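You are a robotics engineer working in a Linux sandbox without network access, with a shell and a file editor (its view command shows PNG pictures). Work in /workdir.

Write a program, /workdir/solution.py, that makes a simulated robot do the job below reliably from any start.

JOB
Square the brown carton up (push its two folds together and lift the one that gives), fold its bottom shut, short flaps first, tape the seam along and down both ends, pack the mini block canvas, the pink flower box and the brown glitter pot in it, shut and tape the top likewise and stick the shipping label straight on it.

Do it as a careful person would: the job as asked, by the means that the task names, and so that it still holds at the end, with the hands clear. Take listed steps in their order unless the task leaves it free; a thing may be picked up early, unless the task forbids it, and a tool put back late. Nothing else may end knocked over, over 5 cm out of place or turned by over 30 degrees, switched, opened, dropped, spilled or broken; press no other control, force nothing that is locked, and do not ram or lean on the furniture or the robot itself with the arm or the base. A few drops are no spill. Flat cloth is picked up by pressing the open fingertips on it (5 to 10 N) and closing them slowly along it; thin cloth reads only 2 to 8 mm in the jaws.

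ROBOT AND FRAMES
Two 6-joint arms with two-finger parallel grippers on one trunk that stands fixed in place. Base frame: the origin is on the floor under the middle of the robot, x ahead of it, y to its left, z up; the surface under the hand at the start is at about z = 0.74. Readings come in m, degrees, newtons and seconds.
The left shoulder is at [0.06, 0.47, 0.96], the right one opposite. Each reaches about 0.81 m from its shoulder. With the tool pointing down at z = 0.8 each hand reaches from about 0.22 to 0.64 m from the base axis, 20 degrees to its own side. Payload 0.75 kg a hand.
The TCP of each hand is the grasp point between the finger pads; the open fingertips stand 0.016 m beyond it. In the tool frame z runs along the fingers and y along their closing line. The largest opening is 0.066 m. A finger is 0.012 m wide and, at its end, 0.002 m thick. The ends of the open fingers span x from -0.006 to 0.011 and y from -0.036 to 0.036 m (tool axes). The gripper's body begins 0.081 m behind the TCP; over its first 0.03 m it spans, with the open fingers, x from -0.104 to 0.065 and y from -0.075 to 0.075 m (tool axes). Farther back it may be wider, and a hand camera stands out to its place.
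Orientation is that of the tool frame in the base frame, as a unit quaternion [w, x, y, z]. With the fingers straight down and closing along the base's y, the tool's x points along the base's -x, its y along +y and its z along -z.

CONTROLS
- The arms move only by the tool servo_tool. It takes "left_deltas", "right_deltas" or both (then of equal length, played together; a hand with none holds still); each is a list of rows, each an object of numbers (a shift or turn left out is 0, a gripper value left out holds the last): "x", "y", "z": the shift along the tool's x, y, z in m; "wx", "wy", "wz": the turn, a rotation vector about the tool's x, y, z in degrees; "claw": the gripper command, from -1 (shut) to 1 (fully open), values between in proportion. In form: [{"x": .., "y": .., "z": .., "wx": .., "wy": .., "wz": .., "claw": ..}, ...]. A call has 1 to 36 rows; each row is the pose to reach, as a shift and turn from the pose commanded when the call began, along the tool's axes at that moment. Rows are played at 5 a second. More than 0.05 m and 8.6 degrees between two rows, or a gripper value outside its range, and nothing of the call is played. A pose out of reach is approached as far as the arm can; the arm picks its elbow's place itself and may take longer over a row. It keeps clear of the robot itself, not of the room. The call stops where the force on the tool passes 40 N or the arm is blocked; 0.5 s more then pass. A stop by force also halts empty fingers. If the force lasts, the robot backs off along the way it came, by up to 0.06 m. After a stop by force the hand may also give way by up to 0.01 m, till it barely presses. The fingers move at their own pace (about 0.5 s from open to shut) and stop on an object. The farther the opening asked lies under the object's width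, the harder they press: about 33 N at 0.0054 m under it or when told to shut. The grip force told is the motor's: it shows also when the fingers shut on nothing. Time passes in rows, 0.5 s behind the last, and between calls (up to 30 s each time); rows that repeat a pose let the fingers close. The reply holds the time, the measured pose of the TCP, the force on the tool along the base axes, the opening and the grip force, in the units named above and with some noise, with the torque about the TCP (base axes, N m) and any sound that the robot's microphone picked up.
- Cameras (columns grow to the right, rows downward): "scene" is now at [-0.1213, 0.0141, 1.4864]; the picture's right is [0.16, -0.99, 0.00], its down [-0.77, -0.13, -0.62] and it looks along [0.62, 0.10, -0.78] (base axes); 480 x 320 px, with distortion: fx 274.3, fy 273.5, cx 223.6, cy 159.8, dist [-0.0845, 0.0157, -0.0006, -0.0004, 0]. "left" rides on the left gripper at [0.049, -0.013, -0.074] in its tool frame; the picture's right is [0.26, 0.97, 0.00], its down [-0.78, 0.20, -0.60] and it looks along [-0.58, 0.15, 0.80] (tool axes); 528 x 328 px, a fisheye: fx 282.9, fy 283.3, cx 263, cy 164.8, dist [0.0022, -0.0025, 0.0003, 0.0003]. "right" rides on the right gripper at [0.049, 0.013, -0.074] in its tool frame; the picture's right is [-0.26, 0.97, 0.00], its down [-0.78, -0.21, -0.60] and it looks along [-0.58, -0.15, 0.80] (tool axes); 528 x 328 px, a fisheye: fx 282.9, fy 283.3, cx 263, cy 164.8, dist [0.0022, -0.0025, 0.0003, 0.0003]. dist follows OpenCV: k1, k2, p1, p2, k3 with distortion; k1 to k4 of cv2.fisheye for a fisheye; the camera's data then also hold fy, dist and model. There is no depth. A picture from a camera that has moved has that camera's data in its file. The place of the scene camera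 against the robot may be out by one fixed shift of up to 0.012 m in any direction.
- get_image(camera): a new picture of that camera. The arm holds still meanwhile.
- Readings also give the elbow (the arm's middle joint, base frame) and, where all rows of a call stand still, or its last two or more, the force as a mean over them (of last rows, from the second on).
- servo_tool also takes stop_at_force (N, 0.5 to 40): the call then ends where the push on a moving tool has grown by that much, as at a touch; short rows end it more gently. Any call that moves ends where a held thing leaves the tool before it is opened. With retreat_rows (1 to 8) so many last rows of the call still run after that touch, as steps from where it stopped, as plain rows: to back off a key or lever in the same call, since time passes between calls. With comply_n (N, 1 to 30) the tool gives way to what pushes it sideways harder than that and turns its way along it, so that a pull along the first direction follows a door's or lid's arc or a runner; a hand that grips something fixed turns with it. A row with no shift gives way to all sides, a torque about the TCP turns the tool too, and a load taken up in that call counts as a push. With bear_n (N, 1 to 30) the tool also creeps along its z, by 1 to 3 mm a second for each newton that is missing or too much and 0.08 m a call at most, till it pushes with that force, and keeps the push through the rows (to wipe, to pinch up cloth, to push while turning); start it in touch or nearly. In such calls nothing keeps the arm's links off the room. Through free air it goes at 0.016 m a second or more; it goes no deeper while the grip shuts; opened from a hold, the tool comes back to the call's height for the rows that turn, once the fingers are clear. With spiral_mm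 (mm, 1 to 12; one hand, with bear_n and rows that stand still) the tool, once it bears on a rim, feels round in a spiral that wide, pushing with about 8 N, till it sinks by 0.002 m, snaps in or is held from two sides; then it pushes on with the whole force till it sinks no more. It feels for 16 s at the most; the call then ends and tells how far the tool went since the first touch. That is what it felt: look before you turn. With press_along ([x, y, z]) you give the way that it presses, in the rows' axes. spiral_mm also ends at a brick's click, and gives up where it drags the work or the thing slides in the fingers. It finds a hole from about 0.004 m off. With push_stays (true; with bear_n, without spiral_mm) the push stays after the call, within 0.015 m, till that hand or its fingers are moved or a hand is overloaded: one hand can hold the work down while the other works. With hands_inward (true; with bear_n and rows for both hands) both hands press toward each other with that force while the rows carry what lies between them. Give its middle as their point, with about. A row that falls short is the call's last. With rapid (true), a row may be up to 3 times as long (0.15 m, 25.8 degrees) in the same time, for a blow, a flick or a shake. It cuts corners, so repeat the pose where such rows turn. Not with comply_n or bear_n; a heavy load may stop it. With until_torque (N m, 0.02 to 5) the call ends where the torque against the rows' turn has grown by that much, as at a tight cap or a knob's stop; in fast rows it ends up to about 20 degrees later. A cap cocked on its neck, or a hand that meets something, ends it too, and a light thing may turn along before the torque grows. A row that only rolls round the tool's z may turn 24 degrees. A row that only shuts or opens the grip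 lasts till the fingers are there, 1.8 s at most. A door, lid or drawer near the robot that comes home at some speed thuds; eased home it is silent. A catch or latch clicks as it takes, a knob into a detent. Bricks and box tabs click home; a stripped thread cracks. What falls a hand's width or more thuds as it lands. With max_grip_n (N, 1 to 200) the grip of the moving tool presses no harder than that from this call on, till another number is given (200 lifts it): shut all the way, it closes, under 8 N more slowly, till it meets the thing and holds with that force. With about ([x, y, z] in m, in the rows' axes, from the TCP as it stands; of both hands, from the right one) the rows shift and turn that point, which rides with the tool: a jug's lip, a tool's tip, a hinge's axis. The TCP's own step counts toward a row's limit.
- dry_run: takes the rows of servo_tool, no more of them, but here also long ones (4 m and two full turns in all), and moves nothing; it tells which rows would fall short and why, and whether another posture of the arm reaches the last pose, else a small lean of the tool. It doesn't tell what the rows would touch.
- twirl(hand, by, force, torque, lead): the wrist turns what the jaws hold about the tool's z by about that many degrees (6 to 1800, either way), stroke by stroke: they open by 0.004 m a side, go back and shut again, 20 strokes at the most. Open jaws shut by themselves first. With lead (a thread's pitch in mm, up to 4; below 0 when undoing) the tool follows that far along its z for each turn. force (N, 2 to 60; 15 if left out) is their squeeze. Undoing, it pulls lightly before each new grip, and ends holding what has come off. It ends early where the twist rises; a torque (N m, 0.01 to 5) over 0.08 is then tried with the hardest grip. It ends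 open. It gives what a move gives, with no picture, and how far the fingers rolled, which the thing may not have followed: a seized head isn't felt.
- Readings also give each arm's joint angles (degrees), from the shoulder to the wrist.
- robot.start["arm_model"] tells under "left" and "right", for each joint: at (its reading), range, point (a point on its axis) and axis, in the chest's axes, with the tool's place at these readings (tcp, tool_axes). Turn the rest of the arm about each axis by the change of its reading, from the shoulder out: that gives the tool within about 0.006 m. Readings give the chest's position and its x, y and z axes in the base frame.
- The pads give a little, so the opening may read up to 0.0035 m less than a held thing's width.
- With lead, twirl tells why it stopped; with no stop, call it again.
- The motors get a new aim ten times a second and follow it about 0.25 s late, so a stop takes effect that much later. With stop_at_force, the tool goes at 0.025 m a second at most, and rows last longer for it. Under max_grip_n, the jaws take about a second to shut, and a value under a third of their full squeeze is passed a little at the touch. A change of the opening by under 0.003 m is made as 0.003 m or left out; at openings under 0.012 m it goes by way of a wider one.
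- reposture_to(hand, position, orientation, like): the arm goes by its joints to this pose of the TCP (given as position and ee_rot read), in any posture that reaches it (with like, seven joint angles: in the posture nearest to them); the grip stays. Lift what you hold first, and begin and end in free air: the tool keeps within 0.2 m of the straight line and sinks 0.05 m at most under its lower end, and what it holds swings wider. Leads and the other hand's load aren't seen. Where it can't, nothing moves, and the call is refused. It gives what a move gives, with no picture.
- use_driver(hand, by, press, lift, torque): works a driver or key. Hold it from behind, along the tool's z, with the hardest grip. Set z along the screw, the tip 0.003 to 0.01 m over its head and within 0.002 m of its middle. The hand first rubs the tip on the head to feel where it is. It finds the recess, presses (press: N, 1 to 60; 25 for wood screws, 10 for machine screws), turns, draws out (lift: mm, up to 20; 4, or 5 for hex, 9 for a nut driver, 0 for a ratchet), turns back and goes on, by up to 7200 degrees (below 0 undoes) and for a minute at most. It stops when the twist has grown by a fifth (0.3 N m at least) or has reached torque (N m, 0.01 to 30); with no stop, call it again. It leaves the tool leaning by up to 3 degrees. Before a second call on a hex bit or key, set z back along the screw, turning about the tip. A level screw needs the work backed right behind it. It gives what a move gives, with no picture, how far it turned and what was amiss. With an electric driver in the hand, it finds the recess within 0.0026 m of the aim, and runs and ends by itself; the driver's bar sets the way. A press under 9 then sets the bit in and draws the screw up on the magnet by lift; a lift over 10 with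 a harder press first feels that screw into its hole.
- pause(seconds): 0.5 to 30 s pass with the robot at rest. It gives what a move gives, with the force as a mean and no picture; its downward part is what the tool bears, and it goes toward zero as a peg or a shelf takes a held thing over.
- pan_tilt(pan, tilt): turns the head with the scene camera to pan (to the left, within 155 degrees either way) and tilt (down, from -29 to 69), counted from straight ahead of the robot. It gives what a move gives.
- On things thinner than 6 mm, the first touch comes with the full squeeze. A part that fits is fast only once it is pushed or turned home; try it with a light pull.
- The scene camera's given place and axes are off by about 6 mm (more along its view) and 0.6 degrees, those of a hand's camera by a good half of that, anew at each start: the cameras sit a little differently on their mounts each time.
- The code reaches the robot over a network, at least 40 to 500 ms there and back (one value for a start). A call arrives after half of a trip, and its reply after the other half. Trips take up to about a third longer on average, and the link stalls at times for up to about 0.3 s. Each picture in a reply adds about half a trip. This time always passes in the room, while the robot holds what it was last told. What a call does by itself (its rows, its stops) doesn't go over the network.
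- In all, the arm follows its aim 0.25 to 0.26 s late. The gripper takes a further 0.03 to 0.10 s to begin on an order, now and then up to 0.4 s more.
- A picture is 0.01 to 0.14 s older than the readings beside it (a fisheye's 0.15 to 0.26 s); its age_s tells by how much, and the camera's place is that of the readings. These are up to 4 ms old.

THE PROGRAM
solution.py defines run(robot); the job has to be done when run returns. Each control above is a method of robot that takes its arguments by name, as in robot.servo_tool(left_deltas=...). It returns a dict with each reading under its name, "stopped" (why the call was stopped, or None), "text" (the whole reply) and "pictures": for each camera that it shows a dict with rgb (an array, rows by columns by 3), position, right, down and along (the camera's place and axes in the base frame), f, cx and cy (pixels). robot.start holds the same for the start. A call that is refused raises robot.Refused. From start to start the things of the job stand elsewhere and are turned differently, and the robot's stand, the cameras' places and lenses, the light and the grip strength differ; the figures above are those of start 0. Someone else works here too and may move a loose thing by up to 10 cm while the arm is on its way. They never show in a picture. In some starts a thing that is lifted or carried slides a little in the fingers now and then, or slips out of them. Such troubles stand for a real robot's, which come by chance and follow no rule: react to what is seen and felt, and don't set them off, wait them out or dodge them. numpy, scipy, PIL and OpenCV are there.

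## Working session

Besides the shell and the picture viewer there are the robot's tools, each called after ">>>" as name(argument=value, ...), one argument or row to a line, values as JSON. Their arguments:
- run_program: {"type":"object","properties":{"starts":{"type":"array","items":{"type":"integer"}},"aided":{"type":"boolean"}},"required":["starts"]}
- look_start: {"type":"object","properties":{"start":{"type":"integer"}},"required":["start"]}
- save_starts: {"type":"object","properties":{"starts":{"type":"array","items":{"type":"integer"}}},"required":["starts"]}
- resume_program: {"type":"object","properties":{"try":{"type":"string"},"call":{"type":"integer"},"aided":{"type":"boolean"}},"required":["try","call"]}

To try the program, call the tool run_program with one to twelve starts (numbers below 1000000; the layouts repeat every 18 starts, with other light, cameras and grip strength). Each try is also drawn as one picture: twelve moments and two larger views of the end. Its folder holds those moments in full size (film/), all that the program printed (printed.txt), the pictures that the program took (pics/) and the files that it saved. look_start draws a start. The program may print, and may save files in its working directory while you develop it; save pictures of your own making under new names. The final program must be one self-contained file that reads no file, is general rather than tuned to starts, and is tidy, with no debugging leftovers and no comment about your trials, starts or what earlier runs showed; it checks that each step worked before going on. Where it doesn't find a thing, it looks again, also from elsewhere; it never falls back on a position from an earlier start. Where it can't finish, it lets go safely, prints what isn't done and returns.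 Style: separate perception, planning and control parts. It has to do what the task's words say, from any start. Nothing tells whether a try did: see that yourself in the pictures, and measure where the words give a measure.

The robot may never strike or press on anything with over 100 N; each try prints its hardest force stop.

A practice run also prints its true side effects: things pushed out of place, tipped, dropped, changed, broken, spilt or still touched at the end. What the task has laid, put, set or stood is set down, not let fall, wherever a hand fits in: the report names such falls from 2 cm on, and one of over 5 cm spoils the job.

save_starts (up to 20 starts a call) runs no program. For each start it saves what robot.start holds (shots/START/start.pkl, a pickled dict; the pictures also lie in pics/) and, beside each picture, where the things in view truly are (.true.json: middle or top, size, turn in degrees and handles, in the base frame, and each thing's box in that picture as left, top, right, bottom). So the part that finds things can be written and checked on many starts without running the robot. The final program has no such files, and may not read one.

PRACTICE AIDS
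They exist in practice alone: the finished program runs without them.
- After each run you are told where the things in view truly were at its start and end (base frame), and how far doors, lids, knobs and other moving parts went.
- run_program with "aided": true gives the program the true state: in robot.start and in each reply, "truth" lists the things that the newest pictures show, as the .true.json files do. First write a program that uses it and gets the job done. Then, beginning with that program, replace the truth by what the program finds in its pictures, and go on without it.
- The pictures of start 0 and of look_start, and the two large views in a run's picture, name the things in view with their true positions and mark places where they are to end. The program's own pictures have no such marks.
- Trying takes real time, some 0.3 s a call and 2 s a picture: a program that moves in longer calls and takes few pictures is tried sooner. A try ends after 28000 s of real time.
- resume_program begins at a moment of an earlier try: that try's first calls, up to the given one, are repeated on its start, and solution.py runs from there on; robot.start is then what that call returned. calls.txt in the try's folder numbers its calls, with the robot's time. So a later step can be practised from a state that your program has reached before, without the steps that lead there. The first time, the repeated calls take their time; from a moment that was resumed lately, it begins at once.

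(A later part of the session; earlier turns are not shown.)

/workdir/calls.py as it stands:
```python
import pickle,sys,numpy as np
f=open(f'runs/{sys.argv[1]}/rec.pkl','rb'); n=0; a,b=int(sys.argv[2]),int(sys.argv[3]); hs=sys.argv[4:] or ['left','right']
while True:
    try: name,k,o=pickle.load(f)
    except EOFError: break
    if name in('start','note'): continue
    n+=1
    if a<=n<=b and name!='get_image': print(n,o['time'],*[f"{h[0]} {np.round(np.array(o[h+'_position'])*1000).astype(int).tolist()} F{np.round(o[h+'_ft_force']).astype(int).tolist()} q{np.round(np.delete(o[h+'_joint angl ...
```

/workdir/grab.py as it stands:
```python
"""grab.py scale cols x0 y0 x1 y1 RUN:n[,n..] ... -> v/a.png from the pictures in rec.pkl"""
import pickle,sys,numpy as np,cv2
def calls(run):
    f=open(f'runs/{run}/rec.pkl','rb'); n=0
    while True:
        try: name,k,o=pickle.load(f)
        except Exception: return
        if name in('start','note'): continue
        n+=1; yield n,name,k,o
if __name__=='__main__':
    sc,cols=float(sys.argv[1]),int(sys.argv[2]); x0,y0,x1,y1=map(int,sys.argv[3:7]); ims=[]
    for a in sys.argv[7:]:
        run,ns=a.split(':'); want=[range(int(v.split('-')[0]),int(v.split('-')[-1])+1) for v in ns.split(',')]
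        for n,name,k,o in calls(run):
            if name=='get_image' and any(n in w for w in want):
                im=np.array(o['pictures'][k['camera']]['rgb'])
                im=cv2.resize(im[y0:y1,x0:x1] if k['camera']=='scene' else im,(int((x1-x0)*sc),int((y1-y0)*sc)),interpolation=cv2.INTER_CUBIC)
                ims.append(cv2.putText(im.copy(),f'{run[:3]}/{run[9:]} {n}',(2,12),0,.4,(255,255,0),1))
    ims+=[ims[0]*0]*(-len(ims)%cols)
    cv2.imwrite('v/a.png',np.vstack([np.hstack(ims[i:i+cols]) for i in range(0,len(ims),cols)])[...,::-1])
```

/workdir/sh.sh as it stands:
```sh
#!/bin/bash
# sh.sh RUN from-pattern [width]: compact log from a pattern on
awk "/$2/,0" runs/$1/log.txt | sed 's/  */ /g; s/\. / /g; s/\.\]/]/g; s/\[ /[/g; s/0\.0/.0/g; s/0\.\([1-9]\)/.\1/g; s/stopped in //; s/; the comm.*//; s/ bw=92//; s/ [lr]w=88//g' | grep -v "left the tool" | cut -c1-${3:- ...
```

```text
truly, at the start (base frame, m): brown carton middle [0.363, -0.181, 0.742], turned -79.0 degrees; mini block canvas middle [0.36, 0.059, 0.757], turned 124.0 degrees; brown carton inside top [0.315, -0.19, 0.823], turned -79.0 degrees; pink flower box middle [0.332, 0.204, 0.757], turned 126.0 degrees; brown glitter pot middle [0.481, 0.001, 0.76], turned 33.0 degrees; shipping label middle [0.555, 0.129, 0.815], turned -73.0 degrees; brown carton left wall middle [0.358, -0.151, 0.748], turned to 2.0 degrees (shut 90.0, open 0.0); brown carton left bottom flap middle [0.267, -0.169, 0.748], turned to 0.0 degrees (shut 90.0, open 0.0); brown carton back wall middle [0.394, -0.338, 0.751], turned to 178.0 degrees (shut 90.0, open 0.0); brown carton front bottom flap middle [0.269, -0.199, 0.742], turned to 0.0 degrees (shut 90.0, open 0.0); label feeder middle [0.579, 0.136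, 0.777], turned -73.0 degrees; brown carton left top flap middle [0.449, -0.133, 0.748], turned to 0.0 degrees (shut 90.0, open 0.0); brown carton back bottom flap middle [0.299, -0.356, 0.751], turned to 0.0 degrees (shut 90.0, open 0.0); brown carton front top flap middle [0.458, -0.162, 0.742], turned to 0.0 degrees (shut 90.0, open 0.0); brown carton back top flap middle [0.488, -0.319, 0.751], turned to 0.0 degrees (shut 90.0, open 0.0); red tape gun middle [0.418, -0.522, 0.769], turned 24.0 degrees
truly, at the end (base frame, m): brown carton middle [0.463, -0.156, 0.797], turned -68.0 degrees; shipping label middle [0.354, -0.198, 0.855], turned -158.0 degrees; red tape gun middle [0.408, -0.526, 0.769], turned 23.0 degrees; brown carton right top flap middle [0.415, -0.257, 0.846], turned to 94.8 degrees (shut 90.0, open 0.0); brown carton right wall middle [0.431, -0.294, 0.797], turned to 87.6 degrees (shut 90.0, open 0.0); brown carton back top flap middle [0.352, -0.209, 0.853], turned to 90.3 degrees (shut 90.0, open 0.0); brown carton back wall middle [0.314, -0.225, 0.797], turned to 92.4 degrees (shut 90.0, open 0.0); brown carton front top flap middle [0.426, -0.172, 0.853], turned to 90.4 degrees (shut 90.0, open 0.0); label feeder middle [0.579, 0.136, 0.777], turned -73.0 degrees; brown carton left top flap middle [0.363, -0.124, 0.844], turned to 97.6 degrees (shut 90.0, open 0.0); brown carton left wall middle [0.346, -0.087, 0.797], turned to 87.6 degrees (shut 90.0, open 0.0)
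truly, parts that move: brown carton left wall turns from 90 (shut) to 0 (open) degrees: 2 at the start, 2 to 135 on the way, 87.6 at the end; brown carton left bottom flap turns from 90 (shut) to 0 (open) degrees: 0 at the start, 0 to 172 on the way, 89.8 at the end; brown carton back wall turns from 90 (shut) to 0 (open) degrees: 178 at the start, 45 to 178 on the way, 92.4 at the end; brown carton front bottom flap turns from 90 (shut) to 0 (open) degrees: 0 at the start, -0.1 to 90.6 on the way, 90 at the end; brown carton left top flap turns from 90 (shut) to 0 (open) degrees: 0 at the start, 0 to 166.4 on the way, 97.6 at the end; brown carton back bottom flap turns from 90 (shut) to 0 (open) degrees: 0 at the start, -0.7 to 90.5 on the way, 90 at the end; brown carton front top flap turns from 90 (shut) to 0 (open) degrees: 0 at the start, -2.8 to 90.5 on the way, 90.4 at the end; brown carton back top flap turns from 90 (shut) to 0 (open) degrees: 0 at the start, -1.8 to 90.4 on the way, 90.3 at the end

start 53: the program ran to its end; ended at 1464 s after 677 calls; force stops 0; side effects: none; picture: runs/126_start53/film.png
truly, at the start (base frame, m): brown carton middle [0.435, -0.09, 0.742], turned -90.0 degrees; mini block canvas middle [0.448, 0.184, 0.757], turned 164.0 degrees; brown carton inside top [0.385, -0.09, 0.823], turned -90.0 degrees; pink flower box middle [0.35, 0.2, 0.757], turned -94.0 degrees; brown glitter pot middle [0.315, 0.11, 0.76], turned 0.0 degrees; shipping label middle [0.545, 0.175, 0.815], turned -90.0 degrees; label feeder middle [0.571, 0.175, 0.777], turned -90.0 degrees; brown carton left bottom flap middle [0.343, -0.06, 0.748], turned to 0.0 degrees (shut 90.0, open 0.0); brown carton front bottom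 flap middle [0.339, -0.09, 0.742], turned to 0.0 degrees (shut 90.0, open 0.0); brown carton back bottom flap middle [0.339, -0.25, 0.751], turned to 0.0 degrees (shut 90.0, open 0.0); brown carton left wall middle [0.435, -0.06, 0.748], turned to 2.0 degrees (shut 90.0, open 0.0); brown carton back wall middle [0.435, -0.25, 0.751], turned to 178.0 degrees (shut 90.0, open 0.0); brown carton left top flap middle [0.527, -0.06, 0.748], turned to 0.0 degrees (shut 90.0, open 0.0); brown carton front top flap middle [0.531, -0.09, 0.742], turned to 0.0 degrees (shut 90.0, open 0.0); brown carton back top flap middle [0.531, -0.25, 0.751], turned to 0.0 degrees (shut 90.0, open 0.0)
truly, at the end (base frame, m): brown carton middle [0.465, -0.158, 0.797], turned -69.0 degrees; shipping label middle [0.359, -0.198, 0.855], turned -157.0 degrees; red tape gun middle [0.455, -0.513, 0.769], turned 9.0 degrees; brown carton right top flap middle [0.415, -0.257, 0.844], turned to 97.7 degrees (shut 90.0, open 0.0); brown carton right wall middle [0.431, -0.294, 0.797], turned to 88.0 degrees (shut 90.0, open 0.0); brown carton back top flap middle [0.352, -0.208, 0.853], turned to 90.4 degrees (shut 90.0, open 0.0); brown carton back wall middle [0.315, -0.223, 0.797], turned to 92.0 degrees (shut 90.0, open 0.0); label feeder middle [0.571, 0.175, 0.777], turned -90.0 degrees; brown carton front top flap middle [0.427, -0.173, 0.853], turned to 90.5 degrees (shut 90.0, open 0.0); brown carton left top flap middle [0.365, -0.123, 0.843], turned to 98.1 degrees (shut 90.0, open 0.0); brown carton left wall middle [0.349, -0.086, 0.797], turned to 88.0 degrees (shut 90.0, open 0.0)
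truly, parts that move: brown carton left bottom flap turns from 90 (shut) to 0 (open) degrees: 0 at the start, 0 to 170.3 on the way, 89.8 at the end; brown carton front bottom flap turns from 90 (shut) to 0 (open) degrees: 0 at the start, 0 to 90.5 on the way, 90 at the end; brown carton back bottom flap turns from 90 (shut) to 0 (open) degrees: 0 at the start, -0.3 to 90.5 on the way, 90.1 at the end; brown carton left wall turns from 90 (shut) to 0 (open) degrees: 2 at the start, 2 to 135 on the way, 88 at the end; brown carton back wall turns from 90 (shut) to 0 (open) degrees: 178 at the start, 45 to 178 on the way, 92 at the end; brown carton left top flap turns from 90 (shut) to 0 (open) degrees: 0 at the start, 0 to 168.5 on the way, 98.1 at the end; brown carton front top flap turns from 90 (shut) to 0 (open) degrees: 0 at the start, -1.4 to 90.5 on the way, 90.5 at the end; brown carton back top flap turns from 90 (shut) to 0 (open) degrees: 0 at the start, -1.8 to 90.5 on the way, 90.4 at the end
trouble: the left short flap does not give

start 54: the program ran to its end; ended at 1399 s after 689 calls; force stops 0; side effects: none; picture: runs/126_start54/film.png
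truly, at the start (base frame, m): brown carton middle [0.422, -0.118, 0.742], turned -86.0 degrees; mini block canvas middle [0.333, 0.07, 0.757], turned -72.0 degrees; brown carton inside top [0.373, -0.122, 0.823], turned -86.0 degrees; pink flower box middle [0.364, 0.203, 0.757], turned -141.0 degrees; brown glitter pot middle [0.497, 0.037, 0.76], turned -91.0 degrees; shipping label middle [0.49, 0.184, 0.815], turned -94.0 degrees; label feeder middle [0.516, 0.183, 0.777], turned -94.0 degrees; brown carton left bottom flap middle [0.328, -0.095, 0.748], turned to 0.0 degrees (shut 90.0, open 0.0); brown carton front bottom flap middle [0.326, -0.125, 0.742], turned to 0.0 degrees (shut 90.0, open 0.0); brown carton back bottom flap middle [0.339, -0.285, 0.751], turned to 0.0 degrees (shut 90.0, open 0.0); brown carton left wall middle [0.42, -0.088, 0.748], turned to 2.0 degrees (shut 90.0, open 0.0); brown carton back wall middle [0.435, -0.277, 0.751], turned to 178.0 degrees (shut 90.0, open 0.0); brown carton left top flap middle [0.512, -0.081, 0.748], turned to 0.0 degrees (shut 90.0, open 0.0); brown carton front top flap middle [0.519, -0.111, 0.742], turned to 0.0 degrees (shut 90.0, open 0.0); brown carton back top flap middle [0.531, -0.27, 0.751], turned to 0.0 degrees (shut 90.0, open 0.0)
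truly, at the end (base frame, m): brown carton middle [0.464, -0.176, 0.797], turned -69.0 degrees; shipping label middle [0.358, -0.215, 0.855], turned -158.0 degrees; brown carton right top flap middle [0.414, -0.276, 0.845], turned to 96.3 degrees (shut 90.0, open 0.0); brown carton right wall middle [0.43, -0.313, 0.797], turned to 87.6 degrees (shut 90.0, open 0.0); brown carton back top flap middle [0.352, -0.227, 0.853], turned to 90.4 degrees (shut 90.0, open 0.0); label feeder middle [0.516, 0.183, 0.777], turned -94.0 degrees; brown carton back wall middle [0.314, -0.242, 0.797], turned to 92.4 degrees (shut 90.0, open 0.0); red tape gun middle [0.538, -0.46, 0.769], turned -7.0 degrees; brown carton front top flap middle [0.426, -0.191, 0.853], turned to 90.4 degrees (shut 90.0, open 0.0); brown carton left top flap middle [0.365, -0.142, 0.844], turned to 96.9 degrees (shut 90.0, open 0.0); brown carton left wall middle [0.348, -0.105, 0.797], turned to 87.6 degrees (shut 90.0, open 0.0)
truly, parts that move: brown carton left bottom flap turns from 90 (shut) to 0 (open) degrees: 0 at the start, 0 to 163.5 on the way, 89.8 at the end; brown carton front bottom flap turns from 90 (shut) to 0 (open) degrees: 0 at the start, -0.1 to 90.5 on the way, 90.1 at the end; brown carton back bottom flap turns from 90 (shut) to 0 (open) degrees: 0 at the start, -0.6 to 90.5 on the way, 90 at the end; brown carton left wall turns from 90 (shut) to 0 (open) degrees: 2 at the start, 2 to 135 on the way, 87.6 at the end; brown carton back wall turns from 90 (shut) to 0 (open) degrees: 178 at the start, 45 to 178 on the way, 92.4 at the end; brown carton left top flap turns from 90 (shut) to 0 (open) degrees: 0 at the start, 0 to 163.5 on the way, 96.9 at the end; brown carton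 front top flap turns from 90 (shut) to 0 (open) degrees: 0 at the start, -0.9 to 90.5 on the way, 90.4 at the end; brown carton back top flap turns from 90 (shut) to 0 (open) degrees: 0 at the start, -1.8 to 90.5 on the way, 90.4 at the end
trouble: the hands have no room or no reach for it

start 55: the program ran to its end; ended at 1475 s after 689 calls; force stops 0; side effects: none; picture: runs/126_start55/film.png
truly, at the start (base frame, m): brown carton middle [0.413, -0.122, 0.742], turned -94.0 degrees; mini block canvas middle [0.299, 0.066, 0.757], turned -100.0 degrees; brown carton inside top [0.364, -0.119, 0.823], turned -94.0 degrees; pink flower box middle [0.326, 0.215, 0.757], turned 162.0 degrees; brown glitter pot middle [0.41, 0.093, 0.76], turned -62.0 degrees; shipping label middle [0.556, 0.093, 0.815], turned -69.0 degrees; brown carton back wall middle [0.402, -0.282, 0.751], turned to 178.0 degrees (shut 90.0, open 0.0); brown carton left wall middle [0.415, -0.092, 0.748], turned to 2.0 degrees (shut 90.0, open 0.0); brown carton front bottom flap middle [0.317, -0.116, 0.742], turned to 0.0 degrees (shut 90.0, open 0.0); brown carton back bottom flap middle [0.306, -0.275, 0.751], turned to 0.0 degrees (shut 90.0, open 0.0); brown carton left bottom flap middle [0.323, -0.086, 0.748], turned to 0.0 degrees (shut 90.0, open 0.0); brown carton front top flap middle [0.509, -0.129, 0.742], turned to 0.0 degrees (shut 90.0, open 0.0); brown carton left top flap middle [0.507, -0.099, 0.748], turned to 0.0 degrees (shut 90.0, open 0.0); brown carton back top flap middle [0.498, -0.288, 0.751], turned to 0.0 degrees (shut 90.0, open 0.0); label feeder middle [0.58, 0.102, 0.777], turned -69.0 degrees; carton leaflet middle [0.667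, -0.206, 0.873], turned -90.0 degrees
truly, at the end (base frame, m): brown carton middle [0.459, -0.17, 0.797], turned -67.0 degrees; shipping label middle [0.346, -0.213, 0.855], turned -159.0 degrees; red tape gun middle [0.409, -0.522, 0.769], turned 7.0 degrees; brown carton right top flap middle [0.411, -0.271, 0.846], turned to 93.8 degrees (shut 90.0, open 0.0); brown carton right wall middle [0.428, -0.308, 0.797], turned to 87.6 degrees (shut 90.0, open 0.0); brown carton back top flap middle [0.348, -0.224, 0.853], turned to 90.3 degrees (shut 90.0, open 0.0); brown carton back wall middle [0.311, -0.239, 0.797], turned to 92.4 degrees (shut 90.0, open 0.0); brown carton front top flap middle [0.422, -0.186, 0.853], turned to 90.3 degrees (shut 90.0, open 0.0); brown carton left top flap middle [0.359, -0.139, 0.846], turned to 94.0 degrees (shut 90.0, open 0.0); label feeder middle [0.58, 0.102, 0.777], turned -69.0 degrees
truly, parts that move: brown carton back wall turns from 90 (shut) to 0 (open) degrees: 178 at the start, 45 to 178 on the way, 92.4 at the end; brown carton left wall turns from 90 (shut) to 0 (open) degrees: 2 at the start, 2 to 135 on the way, 87.6 at the end; brown carton front bottom flap turns from 90 (shut) to 0 (open) degrees: 0 at the start, 0 to 90.5 on the way, 90 at the end; brown carton back bottom flap turns from 90 (shut) to 0 (open) degrees: 0 at the start, 0 to 90.4 on the way, 90 at the end; brown carton left bottom flap turns from 90 (shut) to 0 (open) degrees: 0 at the start, 0 to 164.6 on the way, 89.7 at the end; brown carton front top flap turns from 90 (shut) to 0 (open) degrees: 0 at the start, -0.2 to 90.4 on the way, 90.3 at the end; brown carton left top flap turns from 90 (shut) to 0 (open) degrees: 0 at the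 start, 0 to 162.1 on the way, 94 at the end; brown carton back top flap turns from 90 (shut) to 0 (open) degrees: 0 at the start, -1.8 to 90.4 on the way, 90.3 at the end
trouble: a hand was stopped (stopped in row 5 (left hand): the held t

start 56: the program ran to its end; ended at 1104 s after 534 calls; force stops 3, the hardest at 47 N; side effects: none; picture: runs/126_start56/film.png
truly, at the start (base frame, m): brown carton middle [0.442, -0.074, 0.742], turned -91.0 degrees; mini block canvas middle [0.443, 0.181, 0.757], turned -56.0 degrees; brown carton inside top [0.392, -0.073, 0.823], turned -91.0 degrees; pink flower box middle [0.431, 0.28, 0.757], turned 92.0 degrees; brown glitter pot middle [0.542, 0.116, 0.76], turned 159.0 degrees; shipping label middle [0.549, 0.256, 0.815], turned -94.0 degrees; label feeder middle [0.575, 0.254, 0.777], turned -94.0 degrees; brown carton left bottom flap middle [0.35, -0.042, 0.748], turned to 0.0 degrees (shut 90.0, open 0.0); brown carton left wall middle [0.442, -0.044, 0.748], turned to 2.0 degrees (shut 90.0, open 0.0); brown carton front bottom flap middle [0.346, -0.072, 0.742], turned to 0.0 degrees (shut 90.0, open 0.0); brown carton left top flap middle [0.535, -0.046, 0.748], turned to 0.0 degrees (shut 90.0, open 0.0); brown carton back bottom flap middle [0.342, -0.232, 0.751], turned to 0.0 degrees (shut 90.0, open 0.0); brown carton front top flap middle [0.538, -0.076, 0.742], turned to 0.0 degrees (shut 90.0, open 0.0); brown carton back wall middle [0.438, -0.234, 0.751], turned to 178.0 degrees (shut 90.0, open 0.0); carton leaflet middle [0.715, -0.061, 0.873], turned -95.0 degrees; brown carton back top flap middle [0.535, -0.236, 0.751], turned to 0.0 degrees (shut 90.0, open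 0.0)
truly, at the end (base frame, m): brown carton middle [0.314, -0.195, 0.876], turned -81.0 degrees; mini block canvas middle [0.334, 0.014, 0.757], turned -75.0 degrees; brown carton inside top [0.394, -0.182, 0.926], turned -81.0 degrees; pink flower box middle [0.431, 0.28, 0.757], turned 92.0 degrees; brown glitter pot middle [0.542, 0.116, 0.76], turned 159.0 degrees; shipping label middle [0.549, 0.256, 0.815], turned -94.0 degrees; brown carton right wall middle [0.413, -0.295, 0.876], turned to 87.7 degrees (shut 90.0, open 0.0); brown carton right bottom flap middle [0.408, -0.255, 0.926], turned to 92.8 degrees (shut 90.0, open 0.0); brown carton front bottom flap middle [0.354, -0.189, 0.932], turned to 90.3 degrees (shut 90.0, open 0.0); brown carton right top flap middle [0.413, -0.295, 0.784], turned to 0.6 degrees (shut 90.0, open 0.0); red tape gun middle [0.531, -0.511, 0.769], turned -6.0 degrees; brown carton back bottom flap middle [0.436, -0.182, 0.932], turned to 90.3 degrees (shut 90.0, open 0.0); label feeder middle [0.575, 0.254, 0.777], turned -94.0 degrees; brown carton front top flap middle [0.313, -0.196, 0.78], turned to -1.6 degrees (shut 90.0, open 0.0); brown carton left bottom flap middle [0.382, -0.115, 0.927], turned to 92.3 degrees (shut 90.0, open 0.0); brown carton left wall middle [0.377, -0.075, 0.876], turned to 87.7 degrees (shut 90.0, open 0.0)
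truly, parts that move: brown carton left bottom flap turns from 90 (shut) to 0 (open) degrees: 0 at the start, 0 to 164.5 on the way, 92.3 at the end; brown carton left wall turns from 90 (shut) to 0 (open) degrees: 2 at the start, 2 to 135 on the way, 87.7 at the end; brown carton front bottom flap turns from 90 (shut) to 0 (open) degrees: 0 at the start, -0.4 to 90.5 on the way, 90.3 at the end; brown carton left top flap turns from 90 (shut) to 0 (open) degrees: 0 at the start, 0 to 1.5 on the way, 1.4 at the end; brown carton back bottom flap turns from 90 (shut) to 0 (open) degrees: 0 at the start, -0.9 to 90.4 on the way, 90.3 at the end; brown carton front top flap turns from 90 (shut) to 0 (open) degrees: 0 at the start, -2.8 to 1.5 on the way, -1.6 at the end; brown carton back wall turns from 90 (shut) to 0 (open) degrees: 178 at the start, 45 to 178 on the way, 92.3 at the end; brown carton back top flap turns from 90 (shut) to 0 (open) degrees: 0 at the start, 0 to 3.5 on the way, 2.2 at the end
trouble: the hands have no room or no reach for it
trouble: a hand was stopped (stopped in row 11 (right hand): the forc
trouble: a hand was stopped (stopped in row 11 (right hand): the forc
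trouble: a hand was stopped (stopped in row 11 (right hand): the forc
GAVE UP pack

start 57: the program ran to its end; ended at 1185 s after 637 calls; force stops 0; side effects: none; picture: runs/126_start57/film.png
truly, at the start (base frame, m): brown carton middle [0.385, -0.14, 0.742], turned -90.0 degrees; mini block canvas middle [0.3, 0.05, 0.757], turned -87.0 degrees; brown carton inside top [0.335, -0.14, 0.823], turned -90.0 degrees; pink flower box middle [0.321, 0.221, 0.757], turned 178.0 degrees; brown glitter pot middle [0.404, 0.107, 0.76], turned -8.0 degrees; shipping label middle [0.495, 0.125, 0.815], turned -90.0 degrees; brown carton back wall middle [0.385, -0.3, 0.751], turned to 178.0 degrees (shut 90.0, open 0.0); brown carton back top flap middle [0.481, -0.3, 0.751], turned to 0.0 degrees (shut 90.0, open 0.0); brown carton back bottom flap middle [0.289, -0.3, 0.751], turned to 0.0 degrees (shut 90.0, open 0.0); label feeder middle [0.521, 0.125, 0.777], turned -90.0 degrees; brown carton left wall middle [0.385, -0.11, 0.748], turned to 2.0 degrees (shut 90.0, open 0.0); brown carton front top flap middle [0.481, -0.14, 0.742], turned to 0.0 degrees (shut 90.0, open 0.0); brown carton left top flap middle [0.477, -0.11, 0.748], turned to 0.0 degrees (shut 90.0, open 0.0); brown carton front bottom flap middle [0.289, -0.14, 0.742], turned to 0.0 degrees (shut 90.0, open 0.0); brown carton left bottom flap middle [0.293, -0.11, 0.748], turned to 0.0 degrees (shut 90.0, open 0.0); carton leaflet middle [0.709, -0.22, 0.873], turned -90.0 degrees
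truly, at the end (base frame, m): brown carton middle [0.459, -0.172, 0.797], turned -68.0 degrees; shipping label middle [0.355, -0.214, 0.855], turned -158.0 degrees; red tape gun middle [0.416, -0.564, 0.769], turned 8.0 degrees; brown carton right top flap middle [0.409, -0.272, 0.846], turned to 94.4 degrees (shut 90.0, open 0.0); brown carton right wall middle [0.426, -0.309, 0.797], turned to 87.6 degrees (shut 90.0, open 0.0); brown carton back top flap middle [0.347, -0.224, 0.853], turned to 90.3 degrees (shut 90.0, open 0.0); brown carton back wall middle [0.309, -0.239, 0.797], turned to 92.4 degrees (shut 90.0, open 0.0); label feeder middle [0.521, 0.125, 0.777], turned -90.0 degrees; brown carton front top flap middle [0.421, -0.187, 0.853], turned to 90.4 degrees (shut 90.0, open 0.0); brown carton left top flap middle [0.359, -0.138, 0.845], turned to 95.9 degrees (shut 90.0, open 0.0)
truly, parts that move: brown carton back wall turns from 90 (shut) to 0 (open) degrees: 178 at the start, 45 to 178 on the way, 92.4 at the end; brown carton back top flap turns from 90 (shut) to 0 (open) degrees: 0 at the start, -1.8 to 90.4 on the way, 90.3 at the end; brown carton back bottom flap turns from 90 (shut) to 0 (open) degrees: 0 at the start, -1.3 to 90.4 on the way, 90 at the end; brown carton left wall turns from 90 (shut) to 0 (open) degrees: 2 at the start, 2 to 135 on the way, 87.6 at the end; brown carton front top flap turns from 90 (shut) to 0 (open) degrees: 0 at the start, -1.3 to 90.4 on the way, 90.4 at the end; brown carton left top flap turns from 90 (shut) to 0 (open) degrees: 0 at the start, 0 to 164 on the way, 95.9 at the end; brown carton front bottom flap turns from 90 (shut) to 0 (open) degrees: 0 at the start, -0.5 to 90.5 on the way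, 90 at the end; brown carton left bottom flap turns from 90 (shut) to 0 (open) degrees: 0 at the start, 0 to 165.1 on the way, 89.7 at the end
```

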